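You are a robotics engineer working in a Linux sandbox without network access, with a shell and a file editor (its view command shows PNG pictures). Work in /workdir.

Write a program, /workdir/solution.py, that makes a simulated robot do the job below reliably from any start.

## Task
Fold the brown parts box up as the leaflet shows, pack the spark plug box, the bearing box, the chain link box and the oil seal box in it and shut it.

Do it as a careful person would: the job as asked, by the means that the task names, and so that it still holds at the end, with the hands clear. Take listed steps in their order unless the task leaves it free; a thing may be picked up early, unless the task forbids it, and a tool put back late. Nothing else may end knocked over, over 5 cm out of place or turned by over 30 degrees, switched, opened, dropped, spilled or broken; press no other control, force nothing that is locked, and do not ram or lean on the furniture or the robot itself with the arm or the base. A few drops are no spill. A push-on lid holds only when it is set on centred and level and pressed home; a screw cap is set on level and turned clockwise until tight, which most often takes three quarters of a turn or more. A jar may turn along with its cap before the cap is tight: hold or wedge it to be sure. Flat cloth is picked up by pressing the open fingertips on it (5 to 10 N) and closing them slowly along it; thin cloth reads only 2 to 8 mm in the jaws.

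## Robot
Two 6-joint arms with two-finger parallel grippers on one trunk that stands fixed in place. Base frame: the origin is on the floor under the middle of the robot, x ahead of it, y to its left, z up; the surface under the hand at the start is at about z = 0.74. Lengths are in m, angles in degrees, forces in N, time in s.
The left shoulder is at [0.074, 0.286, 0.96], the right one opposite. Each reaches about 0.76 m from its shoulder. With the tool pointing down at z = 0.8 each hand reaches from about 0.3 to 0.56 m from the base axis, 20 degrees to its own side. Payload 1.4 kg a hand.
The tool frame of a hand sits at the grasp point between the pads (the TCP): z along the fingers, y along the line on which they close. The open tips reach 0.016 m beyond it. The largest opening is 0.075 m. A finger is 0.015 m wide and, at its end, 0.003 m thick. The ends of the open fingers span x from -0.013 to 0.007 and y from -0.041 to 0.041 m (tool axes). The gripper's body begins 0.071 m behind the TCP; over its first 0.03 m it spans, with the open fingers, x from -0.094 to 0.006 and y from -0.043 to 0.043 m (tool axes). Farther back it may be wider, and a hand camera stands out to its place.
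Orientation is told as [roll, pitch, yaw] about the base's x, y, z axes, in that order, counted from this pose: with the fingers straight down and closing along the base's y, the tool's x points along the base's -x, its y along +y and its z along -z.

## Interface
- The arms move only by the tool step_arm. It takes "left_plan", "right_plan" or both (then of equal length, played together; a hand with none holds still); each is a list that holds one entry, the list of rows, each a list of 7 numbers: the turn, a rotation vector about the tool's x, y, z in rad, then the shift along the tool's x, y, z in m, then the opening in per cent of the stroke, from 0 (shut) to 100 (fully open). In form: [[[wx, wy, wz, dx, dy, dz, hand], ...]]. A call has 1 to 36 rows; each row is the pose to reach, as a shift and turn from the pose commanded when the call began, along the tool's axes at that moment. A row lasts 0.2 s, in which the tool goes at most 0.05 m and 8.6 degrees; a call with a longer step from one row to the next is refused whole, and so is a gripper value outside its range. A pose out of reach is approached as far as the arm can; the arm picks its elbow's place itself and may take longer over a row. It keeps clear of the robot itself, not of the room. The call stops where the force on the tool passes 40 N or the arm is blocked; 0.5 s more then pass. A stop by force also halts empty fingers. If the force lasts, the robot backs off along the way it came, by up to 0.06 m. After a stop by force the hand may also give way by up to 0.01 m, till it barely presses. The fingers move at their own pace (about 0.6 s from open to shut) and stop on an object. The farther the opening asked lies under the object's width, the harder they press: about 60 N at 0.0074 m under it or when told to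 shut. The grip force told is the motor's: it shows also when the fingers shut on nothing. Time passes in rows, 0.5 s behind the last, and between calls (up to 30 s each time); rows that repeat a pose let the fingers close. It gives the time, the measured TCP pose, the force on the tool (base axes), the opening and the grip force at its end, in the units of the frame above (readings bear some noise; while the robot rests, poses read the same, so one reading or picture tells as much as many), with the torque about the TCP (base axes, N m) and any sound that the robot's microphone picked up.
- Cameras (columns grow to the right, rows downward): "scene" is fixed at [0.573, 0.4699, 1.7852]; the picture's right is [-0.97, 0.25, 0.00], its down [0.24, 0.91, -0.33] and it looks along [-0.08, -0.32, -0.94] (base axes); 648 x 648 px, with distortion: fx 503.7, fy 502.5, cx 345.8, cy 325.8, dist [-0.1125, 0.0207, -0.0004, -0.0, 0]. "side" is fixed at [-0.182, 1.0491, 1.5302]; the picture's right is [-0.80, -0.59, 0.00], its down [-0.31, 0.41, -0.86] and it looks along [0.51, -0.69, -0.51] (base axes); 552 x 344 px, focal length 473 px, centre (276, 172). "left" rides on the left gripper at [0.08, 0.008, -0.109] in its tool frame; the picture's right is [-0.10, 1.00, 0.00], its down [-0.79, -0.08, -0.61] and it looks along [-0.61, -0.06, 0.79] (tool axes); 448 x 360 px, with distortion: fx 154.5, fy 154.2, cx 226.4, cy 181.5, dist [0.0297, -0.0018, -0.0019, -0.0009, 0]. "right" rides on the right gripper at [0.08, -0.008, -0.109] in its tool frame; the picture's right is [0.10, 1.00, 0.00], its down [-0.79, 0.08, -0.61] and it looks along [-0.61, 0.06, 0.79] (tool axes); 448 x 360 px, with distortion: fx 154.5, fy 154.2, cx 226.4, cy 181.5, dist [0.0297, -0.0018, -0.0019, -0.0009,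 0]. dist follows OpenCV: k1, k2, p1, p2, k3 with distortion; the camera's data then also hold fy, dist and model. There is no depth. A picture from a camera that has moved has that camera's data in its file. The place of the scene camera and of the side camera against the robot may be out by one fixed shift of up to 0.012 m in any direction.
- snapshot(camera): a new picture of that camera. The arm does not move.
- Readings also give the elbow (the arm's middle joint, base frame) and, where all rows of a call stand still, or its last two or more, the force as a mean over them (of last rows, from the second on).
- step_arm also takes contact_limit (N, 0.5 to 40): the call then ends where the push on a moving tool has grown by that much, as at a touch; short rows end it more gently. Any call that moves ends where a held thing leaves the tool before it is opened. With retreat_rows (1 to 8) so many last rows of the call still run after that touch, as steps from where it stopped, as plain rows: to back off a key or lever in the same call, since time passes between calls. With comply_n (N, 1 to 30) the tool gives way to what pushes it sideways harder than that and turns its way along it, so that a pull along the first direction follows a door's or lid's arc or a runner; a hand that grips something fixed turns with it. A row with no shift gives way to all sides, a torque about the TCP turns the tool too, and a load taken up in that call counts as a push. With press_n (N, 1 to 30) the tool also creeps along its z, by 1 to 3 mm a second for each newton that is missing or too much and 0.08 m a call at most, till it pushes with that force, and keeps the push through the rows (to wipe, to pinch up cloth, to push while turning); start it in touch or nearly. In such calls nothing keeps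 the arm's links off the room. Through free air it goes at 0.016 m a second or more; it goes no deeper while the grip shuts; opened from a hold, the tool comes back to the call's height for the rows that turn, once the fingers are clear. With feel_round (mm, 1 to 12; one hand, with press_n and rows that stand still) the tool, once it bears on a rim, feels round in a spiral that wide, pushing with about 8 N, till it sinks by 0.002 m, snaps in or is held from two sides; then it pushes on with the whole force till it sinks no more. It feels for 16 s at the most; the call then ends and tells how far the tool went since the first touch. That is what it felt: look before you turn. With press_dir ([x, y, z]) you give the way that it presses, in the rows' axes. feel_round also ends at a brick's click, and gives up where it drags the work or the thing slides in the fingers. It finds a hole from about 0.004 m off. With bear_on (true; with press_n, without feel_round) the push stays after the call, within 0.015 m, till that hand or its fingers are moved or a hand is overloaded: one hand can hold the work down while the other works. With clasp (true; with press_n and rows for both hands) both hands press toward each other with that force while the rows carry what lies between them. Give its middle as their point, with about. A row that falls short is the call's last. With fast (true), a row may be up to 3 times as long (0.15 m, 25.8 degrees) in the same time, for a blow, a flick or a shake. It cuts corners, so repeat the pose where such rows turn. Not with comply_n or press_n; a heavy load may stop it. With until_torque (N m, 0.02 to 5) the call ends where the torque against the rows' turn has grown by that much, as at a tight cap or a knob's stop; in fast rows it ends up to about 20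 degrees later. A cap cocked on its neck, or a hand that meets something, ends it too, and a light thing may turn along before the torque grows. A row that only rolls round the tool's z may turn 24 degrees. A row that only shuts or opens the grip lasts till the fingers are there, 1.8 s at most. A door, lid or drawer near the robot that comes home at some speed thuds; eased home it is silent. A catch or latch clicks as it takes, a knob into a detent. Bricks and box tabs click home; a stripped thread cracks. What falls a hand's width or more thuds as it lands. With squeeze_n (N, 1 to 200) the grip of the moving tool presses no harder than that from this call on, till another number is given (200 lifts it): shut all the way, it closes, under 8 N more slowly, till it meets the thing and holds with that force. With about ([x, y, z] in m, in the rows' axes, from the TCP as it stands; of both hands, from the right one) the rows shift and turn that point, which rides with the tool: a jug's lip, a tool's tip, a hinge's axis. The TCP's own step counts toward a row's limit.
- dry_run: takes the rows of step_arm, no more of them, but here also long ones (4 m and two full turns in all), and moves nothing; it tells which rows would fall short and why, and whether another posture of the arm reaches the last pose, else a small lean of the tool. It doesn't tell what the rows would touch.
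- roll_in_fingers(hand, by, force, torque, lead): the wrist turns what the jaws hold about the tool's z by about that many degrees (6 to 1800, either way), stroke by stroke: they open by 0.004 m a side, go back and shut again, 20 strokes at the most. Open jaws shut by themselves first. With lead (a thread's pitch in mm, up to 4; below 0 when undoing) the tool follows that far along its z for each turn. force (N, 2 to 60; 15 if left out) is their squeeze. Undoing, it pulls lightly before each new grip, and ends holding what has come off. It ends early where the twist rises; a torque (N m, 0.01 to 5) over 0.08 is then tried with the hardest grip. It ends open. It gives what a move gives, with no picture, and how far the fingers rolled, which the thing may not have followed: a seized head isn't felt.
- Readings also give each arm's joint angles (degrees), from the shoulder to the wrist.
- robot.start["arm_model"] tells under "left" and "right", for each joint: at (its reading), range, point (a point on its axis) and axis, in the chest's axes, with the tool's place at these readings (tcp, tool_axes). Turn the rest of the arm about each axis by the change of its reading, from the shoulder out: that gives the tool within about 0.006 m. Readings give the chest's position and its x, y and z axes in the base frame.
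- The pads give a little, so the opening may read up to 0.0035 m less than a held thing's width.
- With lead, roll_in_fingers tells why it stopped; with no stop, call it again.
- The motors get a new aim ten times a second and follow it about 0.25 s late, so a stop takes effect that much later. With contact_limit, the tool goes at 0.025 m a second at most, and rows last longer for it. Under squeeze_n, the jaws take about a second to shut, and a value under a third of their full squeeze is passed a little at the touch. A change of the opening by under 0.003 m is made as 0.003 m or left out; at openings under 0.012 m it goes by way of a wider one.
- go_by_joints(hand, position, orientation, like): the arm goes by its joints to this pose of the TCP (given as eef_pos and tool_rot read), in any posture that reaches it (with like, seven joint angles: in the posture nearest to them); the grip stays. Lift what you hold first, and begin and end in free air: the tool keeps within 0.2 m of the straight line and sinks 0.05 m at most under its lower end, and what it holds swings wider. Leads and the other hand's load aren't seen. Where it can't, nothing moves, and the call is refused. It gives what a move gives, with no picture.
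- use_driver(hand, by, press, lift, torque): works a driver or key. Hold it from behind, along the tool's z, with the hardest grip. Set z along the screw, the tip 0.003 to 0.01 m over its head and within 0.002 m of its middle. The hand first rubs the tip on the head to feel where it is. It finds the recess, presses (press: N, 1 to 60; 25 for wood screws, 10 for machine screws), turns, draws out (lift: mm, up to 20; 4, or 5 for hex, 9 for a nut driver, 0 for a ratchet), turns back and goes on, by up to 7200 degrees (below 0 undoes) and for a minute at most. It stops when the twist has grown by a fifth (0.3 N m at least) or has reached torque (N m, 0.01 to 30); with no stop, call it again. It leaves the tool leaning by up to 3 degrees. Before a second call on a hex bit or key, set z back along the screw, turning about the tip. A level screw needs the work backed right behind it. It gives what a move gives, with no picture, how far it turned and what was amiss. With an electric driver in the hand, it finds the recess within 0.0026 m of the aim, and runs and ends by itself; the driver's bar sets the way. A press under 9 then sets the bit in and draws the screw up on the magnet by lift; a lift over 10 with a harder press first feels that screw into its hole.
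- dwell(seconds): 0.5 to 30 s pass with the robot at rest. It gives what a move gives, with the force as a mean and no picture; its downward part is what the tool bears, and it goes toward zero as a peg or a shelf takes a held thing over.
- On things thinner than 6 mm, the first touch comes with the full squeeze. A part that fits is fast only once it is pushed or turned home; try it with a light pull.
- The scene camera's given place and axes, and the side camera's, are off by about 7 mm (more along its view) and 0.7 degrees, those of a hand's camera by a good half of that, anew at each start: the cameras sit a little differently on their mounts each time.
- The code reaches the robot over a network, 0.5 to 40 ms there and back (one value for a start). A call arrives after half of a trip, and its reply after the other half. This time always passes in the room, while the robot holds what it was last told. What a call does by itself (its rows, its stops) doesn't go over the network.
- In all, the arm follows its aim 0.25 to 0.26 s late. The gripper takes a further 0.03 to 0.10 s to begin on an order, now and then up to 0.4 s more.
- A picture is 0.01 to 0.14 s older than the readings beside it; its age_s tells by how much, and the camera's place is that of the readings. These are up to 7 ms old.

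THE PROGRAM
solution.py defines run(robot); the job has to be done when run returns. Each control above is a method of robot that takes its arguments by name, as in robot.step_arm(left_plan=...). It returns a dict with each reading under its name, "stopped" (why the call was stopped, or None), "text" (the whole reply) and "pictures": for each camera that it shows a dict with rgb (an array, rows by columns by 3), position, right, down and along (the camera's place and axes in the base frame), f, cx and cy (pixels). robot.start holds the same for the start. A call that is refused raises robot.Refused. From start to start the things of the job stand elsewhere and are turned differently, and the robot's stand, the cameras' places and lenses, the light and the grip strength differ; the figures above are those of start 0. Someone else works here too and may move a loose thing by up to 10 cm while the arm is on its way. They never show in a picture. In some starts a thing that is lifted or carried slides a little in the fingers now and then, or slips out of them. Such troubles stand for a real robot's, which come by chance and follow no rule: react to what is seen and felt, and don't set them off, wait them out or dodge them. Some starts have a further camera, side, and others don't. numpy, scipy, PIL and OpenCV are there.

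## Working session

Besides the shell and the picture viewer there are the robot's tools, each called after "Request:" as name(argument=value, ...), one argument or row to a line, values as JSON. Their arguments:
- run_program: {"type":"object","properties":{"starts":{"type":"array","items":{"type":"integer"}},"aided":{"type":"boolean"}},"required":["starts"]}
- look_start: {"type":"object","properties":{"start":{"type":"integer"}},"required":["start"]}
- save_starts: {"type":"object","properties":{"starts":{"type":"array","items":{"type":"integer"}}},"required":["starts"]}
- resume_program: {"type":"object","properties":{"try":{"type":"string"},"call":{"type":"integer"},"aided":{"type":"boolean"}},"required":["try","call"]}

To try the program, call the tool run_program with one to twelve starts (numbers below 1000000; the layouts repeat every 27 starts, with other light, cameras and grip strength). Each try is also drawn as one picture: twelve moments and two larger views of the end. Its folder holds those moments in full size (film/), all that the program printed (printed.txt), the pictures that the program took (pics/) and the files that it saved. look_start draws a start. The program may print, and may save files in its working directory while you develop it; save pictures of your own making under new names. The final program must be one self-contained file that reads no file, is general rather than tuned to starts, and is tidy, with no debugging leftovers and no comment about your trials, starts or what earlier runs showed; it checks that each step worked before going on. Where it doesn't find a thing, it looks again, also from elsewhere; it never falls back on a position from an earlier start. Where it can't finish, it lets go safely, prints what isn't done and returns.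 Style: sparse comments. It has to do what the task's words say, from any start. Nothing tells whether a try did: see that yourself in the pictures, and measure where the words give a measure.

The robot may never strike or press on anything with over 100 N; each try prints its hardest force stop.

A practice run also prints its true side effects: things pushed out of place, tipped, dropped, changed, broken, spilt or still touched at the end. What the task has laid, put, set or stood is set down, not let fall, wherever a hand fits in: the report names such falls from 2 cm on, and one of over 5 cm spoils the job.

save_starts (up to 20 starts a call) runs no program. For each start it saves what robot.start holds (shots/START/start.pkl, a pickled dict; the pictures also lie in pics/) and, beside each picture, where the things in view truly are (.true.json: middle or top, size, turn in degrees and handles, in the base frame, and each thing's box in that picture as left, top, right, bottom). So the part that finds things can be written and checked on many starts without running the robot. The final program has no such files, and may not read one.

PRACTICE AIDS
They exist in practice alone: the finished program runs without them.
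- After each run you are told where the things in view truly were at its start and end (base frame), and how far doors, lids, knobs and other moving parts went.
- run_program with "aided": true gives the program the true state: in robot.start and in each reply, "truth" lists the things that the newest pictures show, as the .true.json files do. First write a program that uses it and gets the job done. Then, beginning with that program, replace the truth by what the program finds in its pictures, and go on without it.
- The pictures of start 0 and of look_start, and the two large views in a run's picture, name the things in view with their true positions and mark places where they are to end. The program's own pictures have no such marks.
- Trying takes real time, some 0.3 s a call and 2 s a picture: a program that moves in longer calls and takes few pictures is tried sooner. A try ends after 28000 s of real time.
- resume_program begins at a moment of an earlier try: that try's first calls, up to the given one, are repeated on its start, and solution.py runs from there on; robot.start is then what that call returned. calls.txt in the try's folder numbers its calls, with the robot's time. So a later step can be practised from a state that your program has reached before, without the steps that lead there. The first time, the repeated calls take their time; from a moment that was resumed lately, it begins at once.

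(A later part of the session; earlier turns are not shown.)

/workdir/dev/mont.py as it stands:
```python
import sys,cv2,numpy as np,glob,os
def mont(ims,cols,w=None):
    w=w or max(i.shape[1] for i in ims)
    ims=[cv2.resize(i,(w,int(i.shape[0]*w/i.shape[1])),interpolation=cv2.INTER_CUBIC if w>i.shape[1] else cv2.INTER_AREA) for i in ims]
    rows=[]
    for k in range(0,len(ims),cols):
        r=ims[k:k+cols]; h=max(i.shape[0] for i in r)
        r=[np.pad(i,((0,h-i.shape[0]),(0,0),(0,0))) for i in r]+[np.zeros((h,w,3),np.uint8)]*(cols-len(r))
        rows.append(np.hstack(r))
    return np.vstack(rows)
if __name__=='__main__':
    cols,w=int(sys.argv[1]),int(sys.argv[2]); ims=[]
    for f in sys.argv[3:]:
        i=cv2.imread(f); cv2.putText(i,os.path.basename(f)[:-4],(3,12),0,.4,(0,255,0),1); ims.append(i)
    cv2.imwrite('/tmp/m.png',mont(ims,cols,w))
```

```bash
cd /workdir; ls; ls src dev; cat src/a_geom.py src/b_card.py
```

```text
dev
pics
runs
shots
solution.py
src
start0
dev:
__pycache__
base.py
bot0.py
cal0.pkl
cal0.py
cal1.py
cal2.py
cal3.py
exp.py
fing.py
flatfit.py
lab.py
lay.py
ll
mont.py
offs.pkl
tmpl.py
view.py

src:
__pycache__
a_geom.py
b_card.py
c_arm.py
"""Folds the parts box, packs the four small boxes into it and shuts it.

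Lengths are in mm, angles in degrees, forces in N. The box frame has its origin on the table
under the middle of the bottom panel, x toward the right side, y toward the lid and z up.
"""
import heapq
import itertools

import cv2
import numpy as np
from scipy.ndimage import map_coordinates
from scipy.optimize import least_squares
from scipy.spatial.transform import Rotation

LEFT, RIGHT = -1, 1
TABLE = 740.0
DOWN = np.diag([-1.0, 1.0, -1.0])
X, Y, Z = np.eye(3)


class Failed(Exception):
    pass


def vec(*a):
    return np.array(a, float)


def norm(v):
    return np.linalg.norm(v, axis=-1)


def unit(v):
    v = np.asarray(v, float)
    return v / (norm(v)[..., None] + 1e-12)


def cross(a, b):
    return a[..., [1, 2, 0]] * b[..., [2, 0, 1]] - a[..., [2, 0, 1]] * b[..., [1, 2, 0]]


def sin(deg):
    return np.sin(np.radians(deg))


def cos(deg):
    return np.cos(np.radians(deg))


def wrap(deg, period=360):
    return (deg + period / 2) % period - period / 2


def rot(axis, deg=1.0):
    return cv2.Rodrigues(np.asarray(axis, float) * np.radians(deg))[0]


def rotvec(R):
    return np.degrees(Rotation.from_matrix(R).as_rotvec())


def pose(R=None, p=(0, 0, 0)):
    T = np.eye(4)
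    if R is not None:
        T[:3, :3] = R
    T[:3, 3] = p
    return T


def flat_pose(x, y, yaw, z=TABLE):
    return pose(rot(Z, yaw), (x, y, z))


def yaw_of(T):
    return np.degrees(np.arctan2(T[1, 0], T[0, 0]))


def inv(T):
    return pose(T[:3, :3].T, -T[:3, :3].T @ T[:3, 3])


def apply(T, p):
    return np.asarray(p, float) @ T[:3, :3].T + T[:3, 3]


def turn_about(axis, point, deg):
    R = rot(axis, deg)
    return pose(R, point - R @ point)


def nudge(x):
    return pose(rot(x[:3]), x[3:6])


def blend(A, B, t):
    R = A[:3, :3] @ rot(rotvec(A[:3, :3].T @ B[:3, :3]), t)
    return pose(R, A[:3, 3] + t * (B[:3, 3] - A[:3, 3]))


def nearest_rotation(M):
    u, _, v = np.linalg.svd(np.array(M, float))
    return u @ v


def facing(fingers, camera):
    """Tool axes with the fingers along one direction and the camera's side toward the other."""
    z = unit(fingers)
    x = unit(camera - np.dot(camera, z) * z)
    return np.array([x, cross(z, x), z]).T
from a_geom import *  # build: drop

THICK = 3.0
MID = THICK / 2


def mirrored(half):
    return half + [(-x, y) for x, y in half[::-1]]


def blank():
    """Per panel: parent, a point of its hinge, the way it lies from there, and its flat outline."""
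    panels = {
        "bottom": (None, (0, 0), (0, 0), mirrored([(96.5, -71.6), (96.5, 71.6)])),
        "front": ("bottom", (0, -71.6), (0, -1), mirrored([(96, -122.7), (96, -71.6)])),
        "top": ("front", (0, -122.7), (0, -1), mirrored([(92, -129.4), (92, -122.7)])),
        "inner": ("top", (0, -129.4), (0, -1), mirrored([(90, -180), (92, -129.4)])),
        "back": ("bottom", (0, 71.6), (0, 1), mirrored([(96, 71.6), (96, 122.7)])),
        "lid": ("back", (0, 122.7), (0, 1), mirrored([(92.5, 122.7), (92.5, 255.1)])),
        "flap": ("lid", (0, 255.1), (0, 1), mirrored([(87, 255.1), (77, 301)])),
    }
    sided = {
        "side": ("bottom", (96.5, 0), (1, 0), [(96.5, -68.2), (148, -68.2), (148, 68.2), (96.5, 68.2)]),
        "front ear": ("side", (122, -68.2), (0, -1), [(100, -129), (135, -129), (145, -112), (145, -68.2), (100, -68.2)]),
        "back ear": ("side", (122, 68.2), (0, 1), [(100, 68.2), (146, 68.2), (146, 110), (136, 127.5), (100, 127.5)]),
        "wing": ("lid", (92.5, 190), (1, 0), [(92.5, 127), (106, 134), (121, 152), (135, 177), (135, 234), (92.5, 250)]),
    }
    for s in (LEFT, RIGHT):
        for name, (parent, at, way, outline) in sided.items():
            panels[name, s] = ((parent, s) if parent in sided else parent, (s * at[0], at[1]),
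                               (s * way[0], way[1]), [(s * x, y) for x, y in outline[::s]])
    return panels


PANELS = blank()
HINGES = [name for name in PANELS if name != "bottom"]


def hinge(name):
    _, at, way, _ = PANELS[name]
    return cross(vec(*way, 0), Z), vec(*at, MID)


def fold(angles):
    """Where each panel lies in the box frame, as a motion from its place in the flat blank."""
    T = {"bottom": np.eye(4)}
    for name in HINGES:
        T[name] = T[PANELS[name][0]] @ turn_about(*hinge(name), angles.get(name, 0.0))
    return T


def on_card(angles, name, x, y, off=0.0):
    """A point of a panel, given in the flat blank, so far off its outer face."""
    return apply(fold(angles)[name], (x, y, -off))
```

```bash
cd /workdir; cat src/c_arm.py dev/lab.py; cat solution.py; cat dev/view.py dev/ll
```

```text
from b_card import *  # build: drop

JOINTS = [0, 1, 3, 4, 5, 6]
STIFFNESS = vec(350, 350, 300, 50, 20, 15) * 1000 * np.pi / 180
FRICTION = vec(0.08, 0.27, 0.12, 0.6, 0.6, 0.6)
STROKE = 75.0
TIP = vec(2, 0, 16)


class Arm:
    def __init__(self, start, side):
        self.side = side
        self.name = "left" if side == LEFT else "right"
        model = start["arm_model"][self.name]
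        chest = 1000 * vec(*start["chest position"])
        self.at = np.array(model["at"])[JOINTS]
        self.low, self.high = np.array(model["range"])[JOINTS].T + [[4], [-4]]
        self.high[2] = 160
        self.points = 1000 * np.array(model["point"])[JOINTS] + chest
        self.axes = unit(np.array(model["axis"])[JOINTS])
        self.tool = pose(nearest_rotation(model["tool_axes"]).T, 1000 * vec(*model["tcp"]) + chest)
        self.offset, self.shift = np.zeros(6), np.zeros(3)
        self.q = np.array(start[self.name + "_joint angles"])[JOINTS]
        self.read(start)
        self.aim = self.q.copy()
        self.goal = self.q.copy()
        self.drag, self.push = np.zeros(6), np.zeros(3)
        self.opening = self.width

    def read(self, reply):
        n = self.name
        R = Rotation.from_euler("xyz", reply[n + "_tool_rot"], degrees=True).as_matrix() @ DOWN
        self.reading = pose(R, 1000 * vec(*reply[n + "_eef_pos"]))
        self.q = np.array(reply[n + "_joint angles"])[JOINTS]
        self.width = 1000 * reply[n + "_width"]
        self.force = vec(*reply[n + "_force"])
        self.torque = 1000 * vec(*reply[n + "_wrist_torque"])

    def chain(self, q):
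        T, points, axes = np.eye(4), [], []
        for p, a, d in zip(self.points, self.axes, q - self.at):
            points.append(apply(T, p))
            axes.append(T[:3, :3] @ a)
            T = T @ turn_about(a, p, d)
        return T @ self.tool, np.array(points), np.array(axes)

    def fk(self, q):
        return self.chain(q)[0]

    def jacobian(self, q, tip=TIP):
        """The true tool pose at these motor angles, and how the tip shifts and turns with each."""
        T, points, axes = self.chain(q + self.offset)
        return pose(None, self.shift) @ T, np.radians(cross(axes, apply(T, tip) - points)).T, axes.T

    @property
    def now(self):
        return self.jacobian(self.q)[0]

    def tip(self, tip=TIP):
        return apply(self.now, tip)

    def solve(self, point, R, tip=TIP, q=None):
        """Motor angles that bring the tip to the point; the tool leans off R where the joints need it."""
        q = np.clip(self.goal if q is None else q, self.low, self.high)
        for _ in range(60):
            T, Jp, Jr = self.jacobian(q, tip)
            miss = point - apply(T, tip)
            J = np.vstack([Jp, 0.15 * Jr])
            e = np.r_[miss, 0.15 * rotvec(R @ T[:3, :3].T)]
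            free = np.ones(6, bool)
            for _ in range(3):
                A = J * free
                step = np.linalg.solve(A.T @ A + 0.004 * np.eye(6), A.T @ e)
                stuck = free & (((q >= self.high) & (step > 0)) | ((q <= self.low) & (step < 0)))
                if not stuck.any():
                    break
                free &= ~stuck
            size = np.abs(step).max()
            q = np.clip(q + step * min(1, 15 / (size + 1e-9)), self.low, self.high)
            if size < 0.02:
                break
        T = self.jacobian(q)[0]
        return q, norm(point - apply(T, tip)), norm(rotvec(R @ T[:3, :3].T))

    def spring(self, q, force, tip):
        """How far the joints' aim has to lie beyond q for the tip to push with that force."""
        return np.degrees(self.jacobian(q, tip)[1].T @ force) / STIFFNESS


class Way:
    """A place for a fingertip in the base frame, with the push it is to give there."""

    def __init__(self, point, R, tip=TIP, opening=None, push=(0, 0, 0), speed=150):
        self.point, self.R, self.tip, self.opening = vec(*point), R, vec(*tip), opening
        self.push, self.speed = vec(*push), speed


class Rig:
    def __init__(self, robot):
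        self.robot = robot
        self.arms = {s: Arm(robot.start, s) for s in (LEFT, RIGHT)}
        self.text = ""

    def call(self, control, **arguments):
        reply = getattr(self.robot, control)(**arguments)
        if "left_eef_pos" in reply:
            self.text = reply["text"]
            for arm in self.arms.values():
                arm.read(reply)
        return reply

    def wait(self, seconds):
        self.call("dwell", seconds=seconds)

    def jump(self, side, q):
        arm = self.arms[side]
        T = arm.fk(q)
        self.call("go_by_joints", hand=arm.name, position=(T[:3, 3] / 1000).tolist(),
                  orientation=Rotation.from_matrix(T[:3, :3] @ DOWN).as_euler("xyz", degrees=True).tolist(),
                  like=np.insert(q, 2, 0).tolist())
        arm.aim, arm.goal, arm.drag, arm.push = q.copy(), q.copy(), np.zeros(6), np.zeros(3)

    def plan(self, side, ways):
        """Rows of (goal, drag, push, aim, opening) that lead the arm through the ways."""
        arm = self.arms[side]
        q, drag, push, aim, opening = arm.goal, arm.drag, arm.push, arm.aim, arm.opening
        rows = []
        for way in ways:
            end, miss, _ = arm.solve(way.point, way.R, way.tip, q)
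            if miss > 6:
                raise Failed(f"the {arm.name} hand can't reach {np.round(way.point)}")
            A, B = (arm.jacobian(k)[0] @ pose(None, way.tip) for k in (q, end))
            push0, opening0 = push, opening
            opening1 = opening if way.opening is None else way.opening
            steps = max(norm(B[:3, 3] - A[:3, 3]) / (0.2 * way.speed), norm(rotvec(A[:3, :3].T @ B[:3, :3])) / 6,
                        norm(way.push - push) / 6, abs(opening1 - opening) / 25, 1)
            for t in np.linspace(0, 1, int(np.ceil(steps)) + 1)[1:]:
                T = blend(A, B, t)
                last, q = q, end if t == 1 else arm.solve(T[:3, 3], T[:3, :3], way.tip, q)[0]
                drag = np.clip(drag + 3 * (q - last), -FRICTION, FRICTION)
                push, opening = push0 + t * (way.push - push0), opening0 + t * (opening1 - opening0)
                before, aim = aim, np.clip(q + drag + arm.spring(q, push, way.tip), arm.low - 3, arm.high + 3)
                D = inv(arm.fk(before)) @ arm.fk(aim)
                parts = int(max(norm(D[:3, 3]) / 45, norm(rotvec(D[:3, :3])) / 8)) + 1
                rows += [(q, drag, push, before + (aim - before) * (k + 1) / parts, opening) for k in range(parts)]
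        return rows

    def play(self, plans, **options):
        plans = {s: rows for s, rows in plans.items() if rows}
        length = max(map(len, plans.values()), default=0)
        for first in range(0, length, 36):
            arguments = dict(options)
            for s, rows in plans.items():
                arm = self.arms[s]
                back, steps = inv(arm.fk(arm.aim)), []
                for i in range(first, min(first + 36, length)):
                    arm.goal, arm.drag, arm.push, arm.aim, arm.opening = rows[min(i, len(rows) - 1)]
                    D = back @ arm.fk(arm.aim)
                    steps.append([*np.radians(rotvec(D[:3, :3])).tolist(), *(D[:3, 3] / 1000).tolist(),
                                  float(np.clip(100 * arm.opening / STROKE, 0, 100))])
                arguments[arm.name + "_plan"] = [steps]
            stopped = self.call("step_arm", **arguments)["stopped"]
            if stopped:
                raise Failed(f"the arm stopped: {stopped}")

    def move(self, ways, **options):
        self.play({s: self.plan(s, w) for s, w in ways.items()}, **options)
import sys,pickle,builtins,os,glob
sys.path[:0]=['/workdir/src','/workdir/dev']
from c_arm import *
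np.set_printoptions(precision=1,suppress=True,linewidth=200)
NAMES={'inner wall':'inner','wall top':'top','front wall':'front','back wall':'back','lid':'lid','lid flap':'flap'}
for s,n in ((LEFT,'left'),(RIGHT,'right')):
    NAMES.update({n+' side':('side',s),n+' front ear':('front ear',s),n+' back ear':('back ear',s),n+' lid wing':('wing',s)})
def short(k): return k if isinstance(k,str) else 'LR'[k[1]>0]+''.join(w[0] for w in k[0].split())
def log(*a):
    with open('log.txt','a') as f: builtins.print(*a,file=f)
def truth_state(things,angles=None,B=None):
    angles=dict(angles or {}); seen=[]; P=[];Q=[]
    for t in things or []:
        if 'now' in t: k=NAMES[t['name'][16:]]; angles[k]=t['now']; seen.append((k,t))
    F=fold(angles)
    for k,t in seen:
        if PANELS[k][0]=='bottom': P.append(hinge(k)[1]); Q.append(1000*vec(*t['pivot']))
    for t in things or []:
        if t['name']=='brown parts box':
            P.append(vec(0,0,MID)); Q.append(1000*vec(*t['centre'])); yaw=t['yaw']
            P=np.array(P);Q=np.array(Q); R=rot(Z,yaw)
            if len(P)>3: R=Rotation.align_vectors(Q-Q.mean(0),P-P.mean(0))[0].as_matrix()
            B=pose(R,Q.mean(0)-R@P.mean(0))
            if abs(B[2,3]-TABLE)<1.5 and B[2,2]>cos(.8): B=flat_pose(B[0,3],B[1,3],yaw_of(B))
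    return angles,B,[k for k,t in seen]
class Lab(Rig):
    def __init__(s,robot,start=0,ck=None):
        super().__init__(robot); s.pics=[]; s.n=0
        if ck:
            d=pickle.load(open(sorted(glob.glob(f'/workdir/runs/{ck[0]}_start{start}/ck_{ck[1]}.pkl'))[-1],'rb')); s.__dict__.update(d)
        else:
            o=pickle.load(open('/workdir/dev/offs.pkl','rb'))
            for a in s.arms.values():
                if (start,a.name) in o: a.offset,a.shift=o[start,a.name][:6],o[start,a.name][6:]
            s.angles,s.B,_=truth_state(robot.start['truth']); s.start={k:v for k,v in robot.start.items()}
            s.clock=0
    def call(s,c,**k):
        s.n+=1; r=super().call(c,**k); s.clock=r.get('clock',s.clock)
        if c=='step_arm':
            x=[l for l in r['text'].split('\n') if not l.startswith(('left_','right_','clock','chest','left joints','right joints'))]
            if x: log('   #',s.n,x)
        return r
    def ck(s,name):
        pickle.dump({k:v for k,v in s.__dict__.items() if k not in('robot','pics')},open(f'ck_{name}.pkl','wb')); log('CHECKPOINT',name,'call',s.n)
    def see(s,*cams):
        seen=[]
        for c in cams or ('scene',):
            r=s.call('snapshot',camera=c); s.truth=r['truth']; s.angles,s.B,k=truth_state(r['truth'],s.angles,s.B); seen+=k
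            s.pics.append(dict(n=s.n,cam=c,pic=r['pictures'][c],truth=r['truth'],q={k:a.q for k,a in s.arms.items()},width={k:a.width for k,a in s.arms.items()},push={k:a.push for k,a in s.arms.items()}))
        for p in s.pics[-len(cams or 'x'):]: p.update(angles=dict(s.angles),B=s.B,seen=seen)
        return seen
    def rep(s,tag,side=None,tip=TIP,cams=('scene',)):
        seen=s.see(*cams); o=f'{s.n} t={s.clock} {tag}'
        if side:
            a=s.arms[side]; Bi=inv(s.B)
            o+=f' goal{apply(Bi@a.jacobian(a.goal)[0],tip)} tip{apply(Bi,a.tip(tip))} F{(a.force@s.B[:3,:3]).round()} w{a.width:.1f}'
        log(o,f'box{s.B[:3,3].round()} {yaw_of(s.B):.1f} t{np.degrees(np.arccos(min(1,s.B[2,2]))):.0f}',' '.join(f"{short(k)}={v:.0f}{'' if k in seen else '?'}" for k,v in s.angles.items() if abs(v)>1.5))
    def W(s,p,R,tip=TIP,w=None,push=(0,0,0),v=150): return Way(apply(s.B,p),s.B[:3,:3]@R,tip,w,s.B[:3,:3]@vec(*push),v)
    def go(s,side,*ways,**k): s.move({side:ways},**k)
    def hop(s,side,way): s.jump(side,s.arms[side].solve(way.point,way.R,way.tip)[0])
    def here(s,side,tip=TIP): return apply(inv(s.B),s.arms[side].tip(tip))
    def save(s): pickle.dump(dict(start=s.start,pics=s.pics),open('pics.pkl','wb'))
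def hand(out=0,back=0,side=LEFT,turn=0):
    """fingers down; hand leaning `out` to its own side and `back` toward the robot; camera toward the robot turned by `turn` to the outside"""
    return facing((-side*np.tan(np.radians(out)),np.tan(np.radians(back)),-1),rot(Z,side*turn)@-Y)
import sys
sys.path.insert(0,'/workdir/dev')
from lab import *
def hold(b,s,x,y,out=20,back=10,N=20):
    R=hand(out,back,s)
    b.go(s,b.W((x,y,45),R,w=0),b.W((x,y,10),R),b.W((x,y,3),R,v=40),b.W((x,y,3),R,push=(0,0,-N)))
def side(b,s,lean):
    W=b.W; tip=TIP; cam=(b.arms[s].name,)
    R=hand(lean,4,s)
    b.move({s:[W((s*160,0,70),R,tip,0)],-s:[W((-s*30,0,90),hand(25,10,-s),w=0)]})
    hold(b,-s,-s*25,0,25)
    b.go(s,W((s*154,0,12),R,tip),W((s*154,0,0),R,tip,v=40,push=(0,0,-3))); b.rep('down',s,tip,cam)
    z=b.here(s,tip)[2]
    b.go(s,W((s*149.5,0,z),R,tip,v=20,push=(-s*4,0,-2)),W((s*148.5,0,z),R,tip,push=(-s*10,0,-2))); b.rep('in',s,tip,cam)
    for A in ((4,8,12,16),(20,24),(28,32)):
        b.go(s,*[W((s*(96.5+52*cos(a)),0,z+52*sin(a)),R,tip,push=(-s*10*cos(a/2),0,2-10*sin(a/2)),v=25) for a in A]); b.rep(f'lift{a if 0 else A[-1]}',s,tip,cam)
    R2=hand(38,8,s)
    b.go(s,W((s*158,0,z+26),R,tip),W((s*158,0,z+14),R2,tip),W((s*156,0,z+3),R2,tip,v=40)); R=R2; b.rep('low',s,tip,cam)
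    b.go(s,W((s*144,0,z+3),R,tip,v=25,push=(-s*2,0,0))); b.rep('under',s,tip,cam)
    def P(a,r=40,f=3.5): return W((s*(96.5+r*cos(a)+3*sin(a)),0,MID+r*sin(a)-3*cos(a)),R,tip,push=(-s*f*sin(a),0,f*cos(a)),v=50)
    b.go(s,*[P(a,47 if a<40 else 40) for a in range(10,91,10)]); b.rep('90',s,tip,cam)
    b.go(s,*[P(a) for a in (100,110,120,130,138)]); b.rep('138',s,tip,cam)
    b.wait(4)
    b.go(s,*[P(a,42,0) for a in (120,100,80,65)],W((s*135,0,75),R,tip)); b.rep('off',s,tip,cam+('scene',))
    b.go(-s,W((-s*25,0,3),hand(25,10,-s)),W((-s*30,0,90),hand(25,10,-s)))
def run(robot):
    st={0.434:0,0.424:19,0.458:23}[robot.start['truth'][0]['centre'][0]]
    b=Lab(robot,st)
    try:
        for s in (LEFT,RIGHT): b.hop(s,b.W((s*150,0,130),hand(10,10,s)))
        side(b,LEFT,0); side(b,RIGHT,-6); b.rep('sides',cams=('left','right','scene','side')); b.ck('sides')
    finally: b.save()
import sys,glob,os,cv2,pickle,numpy as np
from mont import mont
# usage: view.py run[_startN] cams n0 n1|- cols width [x0 y0 x1 y1]
a=sys.argv[1:]
run=a.pop(0) if a[0][0].isdigit() else ''
d=sorted(glob.glob(f'/workdir/runs/{run}*'),key=os.path.getmtime)[-1]
cams=a[0].split(','); ims=[]
sel=[int(x) for x in a[1].split(',') if x] if a[2]=='-' else range(int(a[1]),int(a[2])+1)
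for p in pickle.load(open(d+'/pics.pkl','rb'))['pics']:
    if p['cam'] in cams and (p['n'] in sel or a[2]=='-' and any(0<k-p['n']<len(cams) for k in sel)):
        i=p['pic']['rgb'][...,::-1]; w=int(a[4]); h=w*4//5
        if p['cam'] in('scene','side'):
            from base import project
            c=project(p['pic'],p['B'][:3,3]/1000+(0,0,.03)); r=int(os.environ.get('R',110))
            i=cv2.getRectSubPix(np.ascontiguousarray(i),(2*r,2*r*4//5),tuple(map(float,c)))
        elif len(a)>5: x0,y0,x1,y1=map(int,a[5:9]); i=i[y0:y1,x0:x1]
        i=cv2.resize(i,(w,h),interpolation=cv2.INTER_CUBIC)
        cv2.putText(i,f"{p['n']} {p['cam']}",(3,14),0,.5,(0,255,0),1); ims.append(i)
cv2.imwrite('/tmp/m.png',mont(ims[:24],int(a[3]))); print(d,len(ims))
#!/bin/bash
n=$(ls -d /workdir/runs/* | tail -1 | xargs basename | cut -d_ -f1)
for d in /workdir/runs/${n}_*; do echo "== $(basename $d)"; cat $d/log.txt 2>/dev/null | ${1:-cat}; done
```

View /workdir/start0/pics/000_scene.png

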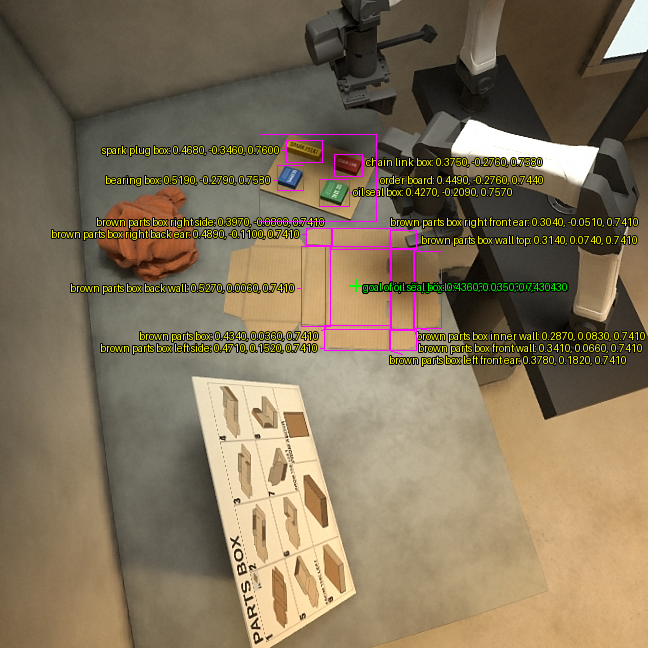

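```bash
cd /workdir; cat dev/lay.py | head -60; ls runs; for r in 010 011 015 017; do for d in runs/${r}_*; do echo == $d; cat $d/log.txt $d/printed.txt 2>/dev/null | cut -c1-220 | head -40; done; done
```

```text
import pickle,json,sys
from base import *
from mont import mont
S=.3
xs=np.arange(1000,100,-1/S); ys=np.arange(800,-560,-1/S)
Y,X_=np.meshgrid(ys,xs); G=np.stack([X_,Y,np.full_like(Y,742)],-1)/1000
ims=[]
for s in range(int(sys.argv[1]),int(sys.argv[2])):
    d=pickle.load(open(f'../shots/{s}/start.pkl','rb')); c=d['pictures']['scene']
    uv=project(c,G).astype('f4'); i=cv2.remap(c['rgb'],uv[...,0],uv[...,1],cv2.INTER_CUBIC)[...,::-1].copy()
    for x in range(200,1000,100): cv2.line(i,(0,int((1000-x)*S)),(6,int((1000-x)*S)),(0,255,0)); cv2.putText(i,str(x//100),(8,int((1000-x)*S)+4),0,.3,(0,255,0))
    cv2.line(i,(int(800*S),0),(int(800*S),8),(0,255,0)); cv2.drawMarker(i,(int(800*S),int(580*S)),(0,255,0),0,8)
    cv2.putText(i,str(s),(30,14),0,.5,(0,255,0)); ims.append(i)
cv2.imwrite('/tmp/m.png',mont(ims,4))
003_start0
004_start0
005_start0
006_start0
007_start0
007_start11
008_start0
008_start11
009_start0
010_start0
011_start0
012_start0
013_start0
014_start0
014_start19
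014_start23
015_start0
016_start0
016_start19
017_start0
017_start19
== runs/010_start0
locate left 212 0.28 tip [-152.9  -46.9   78.9]
locate right 166 0.24 tip [ 39.2 -15.3  65.8]
13 t=9.3 r cmd [ 46.4 -26.9 -14.7] tip [ 26.  -24.5   1.1] F [-0.6  2.7 19.8] box [0.434, 0.036, 0.741] -108 t0 
19 t=12.2 l cmd [-152.6  -42.    12.3] tip [-152.1  -42.9   11.1] F [-0.7  5.4 -1.6] box [0.434, 0.036, 0.741] -108 t0 
22 t=13.1 down cmd [-153.3  -41.6    1.3] tip [-152.5  -43.2    4.3] F [-0.9  0.9  8.1] box [0.434, 0.036, 0.741] -108 t0 
25 t=13.9 in cmd [-143.6  -44.6    3.9] tip [-152.6  -43.2    4.9] F [-5.   6.6  3.6] box [0.434, 0.036, 0.741] -108 t0 
28 t=14.7 in cmd [-135.8  -45.9    5. ] tip [-152.5  -43.2    5.1] F [-7.   6.4  4.9] box [0.434, 0.036, 0.741] -108 t0 
31 t=15.5 in cmd [-128.5  -46.6    5.2] tip [-146.3  -43.2    4.7] F [-5.7 -1.4  5.2] box [0.434, 0.036, 0.741] -108 t0 
34 t=16.4 a3 cmd [-125.3  -45.4   10.3] tip [-145.8  -43.1    5.8] F [-7.5  8.  -2.2] box [0.434, 0.036, 0.741] -108 t0 
37 t=17.2 a6 cmd [-125.2  -45.7   12.3] tip [-145.9  -43.     6.3] F [-7.5  7.1 -5.3] box [0.434, 0.036, 0.741] -108 t0 
40 t=18.0 a10 cmd [-124.9  -46.    15. ] tip [-145.6  -43.1    8.6] F [-7.8  5.5 -3.7] box [0.434, 0.036, 0.741] -108 t0  ls=3
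43 t=18.8 a15 cmd [-124.4  -46.2   18.3] tip [-145.6  -43.2   11.8] F [-7.4  8.6 -3.6] box [0.434, 0.036, 0.741] -108 t0  ls=6
46 t=19.6 a20 cmd [-123.6  -46.2   21.6] tip [-144.9  -43.    14.3] F [-7.6  1.  -5.4] box [0.434, 0.036, 0.741] -108 t0  ls=9
49 t=20.4 a30 cmd [-121.4  -45.8   28.5] tip [-143.4  -42.7   20.3] F [-7.4  0.6 -6.9] box [0.434, 0.036, 0.741] -108 t0  ls=16
52 t=21.2 a45 cmd [-116.4  -44.8   37.7] tip [-122.9  -44.6   33. ] F [-0.8  3.  -3.8] box [0.434, 0.036, 0.741] -108 t0  ls=6
55 t=22.0 a60 cmd [-109.7  -44.    44.7] tip [-110.3  -44.4   40.9] F [ 0.3  0.1 -4.5] box [0.434, 0.036, 0.741] -108 t0  ls=6
58 t=22.8 (48, 0, 40) cmd [-98.3 -43.2  44.7] tip [-97.5 -45.6  42.4] F [-1.1  5.4 -3.9] box [0.434, 0.036, 0.741] -108 t0  ls=6
61 t=23.6 (62, 0, 40) cmd [-84.3 -43.2  44.7] tip [-84.7 -46.4  42.4] F [-0.8 -1.6 -1.7] box [0.434, 0.036, 0.741] -108 t0  ls=6
64 t=24.6 off cmd [-109.3  -43.2   74.7] tip [-108.5  -40.7   69.9] F [ 0.1  1.2 -2.9] box [0.434, 0.036, 0.741] -108 t0  ls=6
66 t=30.1 wait cmd [-109.3  -43.2   74.7] tip [-108.3  -43.2   71. ] F [ 0.3  3.1 -3.1] box [0.434, 0.036, 0.741] -108 t0  ls=6
68 t=35.7 wait cmd [-109.3  -43.2   74.7] tip [-108.3  -43.2   71. ] F [-0.3  3.1 -3.1] box [0.434, 0.036, 0.741] -108 t0  ls=6
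70 t=41.3 wait cmd [-109.3  -43.2   74.7] tip [-108.3  -43.2   71. ] F [ 0.8  3.  -3.4] box [0.434, 0.036, 0.741] -108 t0  ls=6
== runs/011_start0
locate left 211 0.29 tip [-152.6  -35.9   78.2]
locate right 167 0.27 tip [ 67.1 -14.7  67. ]
13 t=8.8 r cmd [ 80.1 -25.5 -12.2] tip [ 60.4 -22.2   1.7] F [ 0.7 -0.3 18.8] box [0.434, 0.036, 0.741] -108 t0 
19 t=11.9 l cmd [-152.8  -35.9   10.3] tip [-151.6  -34.4   11.2] F [ 0.9 -7.2  1. ] box [0.434, 0.036, 0.741] -108 t0 
22 t=12.8 down cmd [-152.8  -36.4   -1.4] tip [-151.2  -37.3    3.2] F [-1.3 -1.1  6.7] box [0.434, 0.036, 0.741] -108 t0 
25 t=13.6 in cmd [-137.9  -39.1    4.5] tip [-147.7  -37.     4.9] F [-1.7 -5.4  4.5] box [0.434, 0.036, 0.741] -108 t0 
28 t=14.4 in cmd [-123.   -40.7    6. ] tip [-146.4  -37.1    4.7] F [-10.5   7.2   6. ] box [0.434, 0.036, 0.741] -108 t0 
31 t=15.9 a9 cmd [-119.9  -38.3   20.6] tip [-145.7  -36.5   12.2] F [-9.5  0.2 -4.8] box [0.434, 0.036, 0.741] -108 t0  ls=6
34 t=17.1 a18 cmd [-118.1  -38.3   28.5] tip [-144.2  -36.3   19.4] F [-10.3   0.1  -5.3] box [0.434, 0.036, 0.741] -108 t0  ls=15
37 t=18.2 a27 cmd [-115.   -38.3   36.1] tip [-128.7  -37.1   30.1] F [-0.3  2.6 -3.9] box [0.434, 0.036, 0.741] -108 t0  ls=5
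40 t=19.6 a36 cmd [-110.8  -38.3   43.1] tip [-114.   -38.    38.9] F [-1.2  4.  -3.2] box [0.434, 0.036, 0.741] -108 t0  ls=5
43 t=20.3 off cmd [-126.   -38.    38.9] tip [-125.9  -37.1   38.5] F [ 1.2 -7.8  1.4] box [0.434, 0.036, 0.741] -108 t0  ls=5
46 t=21.5 low cmd [-158.  -35.   12.] tip [-163.2  -32.     8.4] F [ 2.1 -5.7  1.3] box [0.434, 0.036, 0.741] -108 t0  ls=5
49 t=22.7 under cmd [-140.  -35.   12.] tip [-147.1  -38.9    7. ] F [-6.   7.9 -3.6] box [0.434, 0.036, 0.741] -108 t0  ls=6
52 t=24.7 push45 cmd [-123.4  -35.    31.9] tip [-142.   -38.    21.9] F [-9.9  6.7 -4.7] box [0.434, 0.036, 0.741] -108 t0  ls=23
54 t=26.1 rel cmd [-133.2  -35.    14.8] tip [-146.   -38.6   11. ] F [-1.  -7.7  1.9] box [0.434, 0.036, 0.741] -108 t0  ls=12
57 t=29.1 push70 cmd [-109.5  -35.    40.7] tip [-130.5  -36.7   31. ] F [-8.7  7.5 -3. ] box [0.434, 0.036, 0.741] -108 t0  ls=42
59 t=30.9 rel cmd [-132.2  -35.    18. ] tip [-138.   -37.3   17.4] F [ 0.9 -7.8  2.5] box [0.434, 0.036, 0.741] -108 t0  ls=27
62 t=34.4 push90 cmd [-96.5 -35.   43. ] tip [-109.9  -35.6   36.1] F [-8.3  8.  -1.2] box [0.434, 0.035, 0.741] -108 t0  ls=68
64 t=36.2 rel cmd [-125.6  -35.    29.4] tip [-129.3  -35.3   27.4] F [ 1.2 -8.   2.2] box [0.434, 0.035, 0.741] -108 t0  ls=44
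67 t=39.8 push110 cmd [-83.5 -35.   40.7] tip [-94.3 -34.6  36.1] F [-6.4  7.   0.6] box [0.434, 0.035, 0.741] -108 t0  ls=97
69 t=41.6 rel cmd [-115.5  -35.    37.9] tip [-119.1  -33.2   36.4] F [ 2.5 -7.4  1.2] box [0.434, 0.035, 0.741] -108 t0  ls=61
72 t=45.2 push130 cmd [-72.1 -35.   34.1] tip [-81.1 -34.9  32.5] F [-6.   1.2  2.4] box [0.434, 0.035, 0.741] -108 t0  ls=121
74 t=47.0 rel cmd [-103.1  -35.    42.4] tip [-107.3  -33.8   41.2] F [ 2.4 -8.5  1.3] box [0.434, 0.035, 0.741] -108 t0  ls=80
77 t=50.5 push150 cmd [-63.6 -35.   24. ] tip [-73.2 -35.6  26.1] F [-7.9 -1.   9.5] box [0.434, 0.035, 0.741] -108 t0  ls=138 lfe=-5 lbe=-5
79 t=52.3 rel cmd [-89.9 -35.   42.4] tip [-92.9 -35.5  37.5] F [-0.5  0.3 -3. ] box [0.434, 0.035, 0.741] -108 t0  ls=102 lfe=-1 lbe=-1
83 t=62.9 wait cmd [-89.9 -35.   42.4] tip [-93.1 -35.6  37.6] F [-0.5 -1.  -3.5] box [0.434, 0.035, 0.741] -108 t0  ls=102 lfe=-1 lbe=-1
== runs/015_start0
6 t=7.2 down goal[-154.    0.    0.] tip[-153.8   -4.6   -0.8] F[-1. -0.  6.] w30.4 box[434.  36. 740.] -107.6 t0 
8 t=8.3 in goal[-147.     0.    -0.8] tip[-143.3   -3.2   -0.3] F[-6.  5.  4.] w30.8 box[434.  36. 740.] -107.6 t0 
10 t=10.2 lift goal[-145.   -0.   15.] tip[-129.2   -0.2   18.3] F[-1. -1. -2.] w30.4 box[434.  36. 740.] -107.6 t0 
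12 t=12.0 low goal[-156.     0.     0.2] tip[-155.9   -0.6   -0.1] F[ 2. -9.  5.] w30.4 box[434.  36. 740.] -107.6 t0 
14 t=13.1 under goal[-145.     0.     0.2] tip[-143.6    0.8    1.2] F[-5.  7. -1.] w30.4 box[434.  36. 740.] -107.6 t0 
16 t=15.7 90 goal[-98.5   0.   41.5] tip[-91.2  -0.7  43.6] F[-3.  9. -2.] w30.4 box[434.  36. 740.] -107.6 t0 
18 t=17.3 138 goal[-67.9   0.2  29.8] tip[-65.4  -1.2  28.6] F[-1. -1.  2.] w30.4 box[434.  36. 740.] -107.5 t0 
22 t=24.2 off goal[-130.   -0.   75.] tip[-132.2    2.    72.4] F[-0.  2. -4.] w30.4 box[434.  36. 740.] -107.5 t0 
27 t=31.1 down goal[154.9   0.4   0. ] tip[158.7  -2.2  -0.2] F[ 3. -2. 13.] w29.6 box[435.  37. 740.] -107.8 t0 
29 t=32.3 in goal[147.   -0.   -0.2] tip[145.2  -3.    1.6] F[ 7. -2.  3.] w30.0 box[435.  37. 740.] -107.8 t0 
31 t=34.1 lift goal[145.   -0.   15.5] tip[131.6   1.1  20. ] F[ 0.  1. -4.] w29.6 box[435.  37. 740.] -107.8 t0 
33 t=35.8 low goal[156.    0.    0.8] tip[157.5  -2.7   0.7] F[ 2. -1.  5.] w29.6 box[435.  37. 740.] -107.8 t0 
35 t=37.0 under goal[145.   -0.    0.8] tip[154.6  -4.3   0.2] F[19. -2. 20.] w30.0 box[435.  37. 740.] -107.8 t0 
37 t=39.6 90 goal[98.5 -0.  41.5] tip[92.4 -0.4 44. ] F[ 5. -4.  1.] w29.6 box[435.  37. 740.] -107.8 t0 
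39 t=41.1 138 goal[68.1 -0.  29.8] tip[68.3 -0.5 27.5] F[ 5. -4.  2.] w29.6 box[435.  37. 740.] -107.8 t0 
43 t=48.0 off goal[130.  -0.  75.] tip[129.2   2.8  76.7] F[-5.  3. -1.] w29.6 box[435.  37. 740.] -107.8 t0 
48 t=50.1 sides box[435.  37. 740.] -107.8 t0 
CHECKPOINT sides call 48
== runs/017_start0
6 t=7.4 down goal[-153.1   -0.1    0. ] tip[-153.8   -2.6   -1.2] F[-0. -0.  3.] w0.0 box[434.  37. 740.] -107.7 t0 
8 t=8.3 in goal[-148.5    0.    -1.2] tip[-149.1   -3.    -2.1] F[-8. -0.  6.] w0.0 box[434.  37. 740.] -107.7 t0 
10 t=9.7 lift16 goal[-146.5   -0.    13.1] tip[-143.8   -1.9   10.4] F[-7.  2. -6.] w0.0 box[434.  37. 740.] -107.7 t0 Ls=12
12 t=10.7 lift24 goal[-144.    -0.    19.9] tip[-127.9   -0.7   18.6] F[ 0.  1. -3.] w0.0 box[434.  37. 740.] -107.7 t0 
14 t=11.7 lift32 goal[-140.6   -0.    26.3] tip[-121.4   -1.7   24.6] F[-1.  2. -3.] w0.0 box[434.  37. 740.] -107.7 t0 
16 t=14.5 low goal[-155.8   -0.3    1.8] tip[-155.3   -1.2    1.3] F[ 1. -2.  3.] w0.0 box[434.  37. 740.] -107.8 t0 
18 t=15.7 under goal[-144.     0.     1.8] tip[-144.7    0.2    1.2] F[-8.  8. -3.] w0.0 box[434.  37. 740.] -107.8 t0 
20 t=18.1 90 goal[-99.5   0.   41.5] tip[-93.6  -0.8  42.8] F[-3. 10. -3.] w0.0 box[434.  37. 740.] -107.8 t0 
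22 t=19.6 138 goal[-68.8   0.   30.5] tip[-65.2  -2.9  29.1] F[-1.  1.  0.] w0.0 box[434.  37. 740.] -107.8 t0 
26 t=26.8 off goal[-134.9   -0.2   75. ] tip[-133.4    1.3   74.6] F[-1.  1. -3.] w0.0 box[435.  37. 740.] -107.8 t0 
31 t=34.3 down goal[155.7  -0.8   0. ] tip[156.4  -2.2   0.1] F[0. 1. 6.] w0.0 box[436.  38. 740.] -107.8 t0 
33 t=35.7 in goal[148.3  -0.2   0.1] tip[148.1  -1.3   2.5] F[11. -4.  1.] w0.0 box[436.  38. 740.] -107.7 t0 Rs=2
35 t=37.1 lift16 goal[146.7   0.2  14.4] tip[134.4  -0.8  17. ] F[-1.  2. -4.] w0.0 box[436.  38. 740.] -107.8 t0 
37 t=38.0 lift24 goal[143.8  -0.2  21.2] tip[125.    0.5  23.1] F[ 0.  1. -4.] w0.0 box[436.  38. 740.] -107.7 t0 
39 t=39.0 lift32 goal[140.6  -0.   27.6] tip[122.6  -0.3  29. ] F[-0.  1. -3.] w0.0 box[436.  38. 740.] -107.7 t0 
41 t=42.1 low goal[155.9   0.1   3.1] tip[157.1   0.1   1.7] F[ 2. -3.  4.] w0.0 box[436.  38. 740.] -107.7 t0 
43 t=43.3 under goal[144.   -0.    3.1] tip[141.7  -0.5   4.2] F[ 2. -3.  4.] w0.0 box[436.  38. 740.] -107.7 t0 
45 t=45.7 90 goal[99.5 -0.  41.5] tip[96.7 -0.4 43.1] F[ 4. -3.  1.] w0.0 box[436.  38. 740.] -107.7 t0 
47 t=47.2 138 goal[68.6  0.1 30.5] tip[69.8  0.1 29.1] F[ 3. -3.  3.] w0.0 box[436.  38. 740.] -107.8 t0 
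51 t=54.3 off goal[135.  -0.  75.] tip[132.4   2.4  75.9] F[-3.  4. -2.] w0.0 box[436.  38. 740.] -107.8 t0 
56 t=56.3 sides box[436.  38. 740.] -107.8 t0 
CHECKPOINT sides call 56
== runs/017_start19
6 t=8.0 down goal[-153.8    0.2    0. ] tip[-153.6   -1.3   -0.5] F[-2.  0.  3.] w0.0 box[424.  46. 740.] -103.9 t0 
8 t=9.2 in goal[-148.5    0.    -0.5] tip[-145.5   -1.1   -0.9] F[-7. -8.  4.] w0.0 box[424.  46. 740.] -103.9 t0 
10 t=10.6 lift16 goal[-146.5   -0.    13.8] tip[-143.4   -0.1   12.5] F[-6.  3. -6.] w0.0 box[424.  46. 740.] -103.9 t0 Ls=13
12 t=11.6 lift24 goal[-144.    -0.    20.6] tip[-125.    -1.2   20.3] F[-0.  3. -4.] w0.0 box[424.  46. 740.] -103.9 t0 
14 t=12.5 lift32 goal[-140.6   -0.    27. ] tip[-121.5   -1.3   26.4] F[ 0.  2. -4.] w0.0 box[424.  46. 740.] -103.9 t0 
16 t=15.3 low goal[-156.     0.     2.5] tip[-155.6   -0.3    1.6] F[ 3. -9.  2.] w0.0 box[424.  46. 740.] -103.9 t0 
18 t=16.5 under goal[-144.     0.     2.5] tip[-144.4   -0.3    2.5] F[-7.  7. -3.] w0.0 box[424.  46. 740.] -103.9 t0 
20 t=18.9 90 goal[-99.5  -0.2  41.5] tip[-92.2   0.   44.5] F[-0. -1. -3.] w0.0 box[425.  46. 740.] -103.9 t0 
22 t=20.5 138 goal[-68.8   0.   30.5] tip[-65.6  -0.8  28.7] F[-0. -2.  2.] w0.0 box[425.  46. 740.] -103.9 t0 
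26 t=27.6 off goal[-134.8   -0.1   75. ] tip[-133.5   -0.    74.5] F[-1.  7. -2.] w0.0 box[425.  46. 740.] -104.0 t0 
31 t=35.1 down goal[154.6  -0.6   0. ] tip[156.1  -2.5  -0.8] F[ 1. -0.  6.] w0.0 box[425.  47. 740.] -103.8 t0 
33 t=36.2 in goal[148.5  -0.   -0.8] tip[147.7  -3.9   0.8] F[10. -4.  2.] w0.0 box[425.  47. 740.] -103.8 t0 
35 t=37.6 lift16 goal[146.5  -0.   13.5] tip[133.6  -2.7  17.2] F[-1.  0. -3.] w0.0 box[425.  47. 740.] -103.8 t0 
37 t=38.6 lift24 goal[144.   -0.   20.3] tip[125.   -0.5  22.2] F[ 0.  1. -3.] w0.0 box[425.  47. 740.] -103.8 t0 
39 t=39.6 lift32 goal[140.4   0.3  26.8] tip[122.3  -1.8  27.7] F[ 0.  1. -3.] w0.0 box[425.  47. 740.] -103.9 t0 
41 t=42.6 low goal[156.    0.    2.2] tip[156.6  -0.3   2.4] F[ 1. -1.  3.] w0.0 box[425.  47. 740.] -103.9 t0 
43 t=43.8 under goal[144.    0.    2.2] tip[141.2   0.4   4. ] F[ 2. -3.  3.] w0.0 box[425.  47. 740.] -103.9 t0 
45 t=46.1 90 goal[99.5 -0.  41.5] tip[94.7 -0.5 44.1] F[ 3. -3.  1.] w0.0 box[425.  47. 740.] -103.9 t0 
47 t=47.9 138 goal[68.8 -0.  30.5] tip[68.7 -0.9 28.2] F[ 4. -4.  3.] w0.0 box[425.  47. 740.] -103.9 t0 
51 t=55.0 off goal[134.8  -0.   75. ] tip[133.8   1.7  74.5] F[-2.  4. -2.] w0.0 box[425.  46. 740.] -103.9 t0 
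56 t=57.2 sides box[425.  46. 740.] -103.9 t0 
CHECKPOINT sides call 56
```

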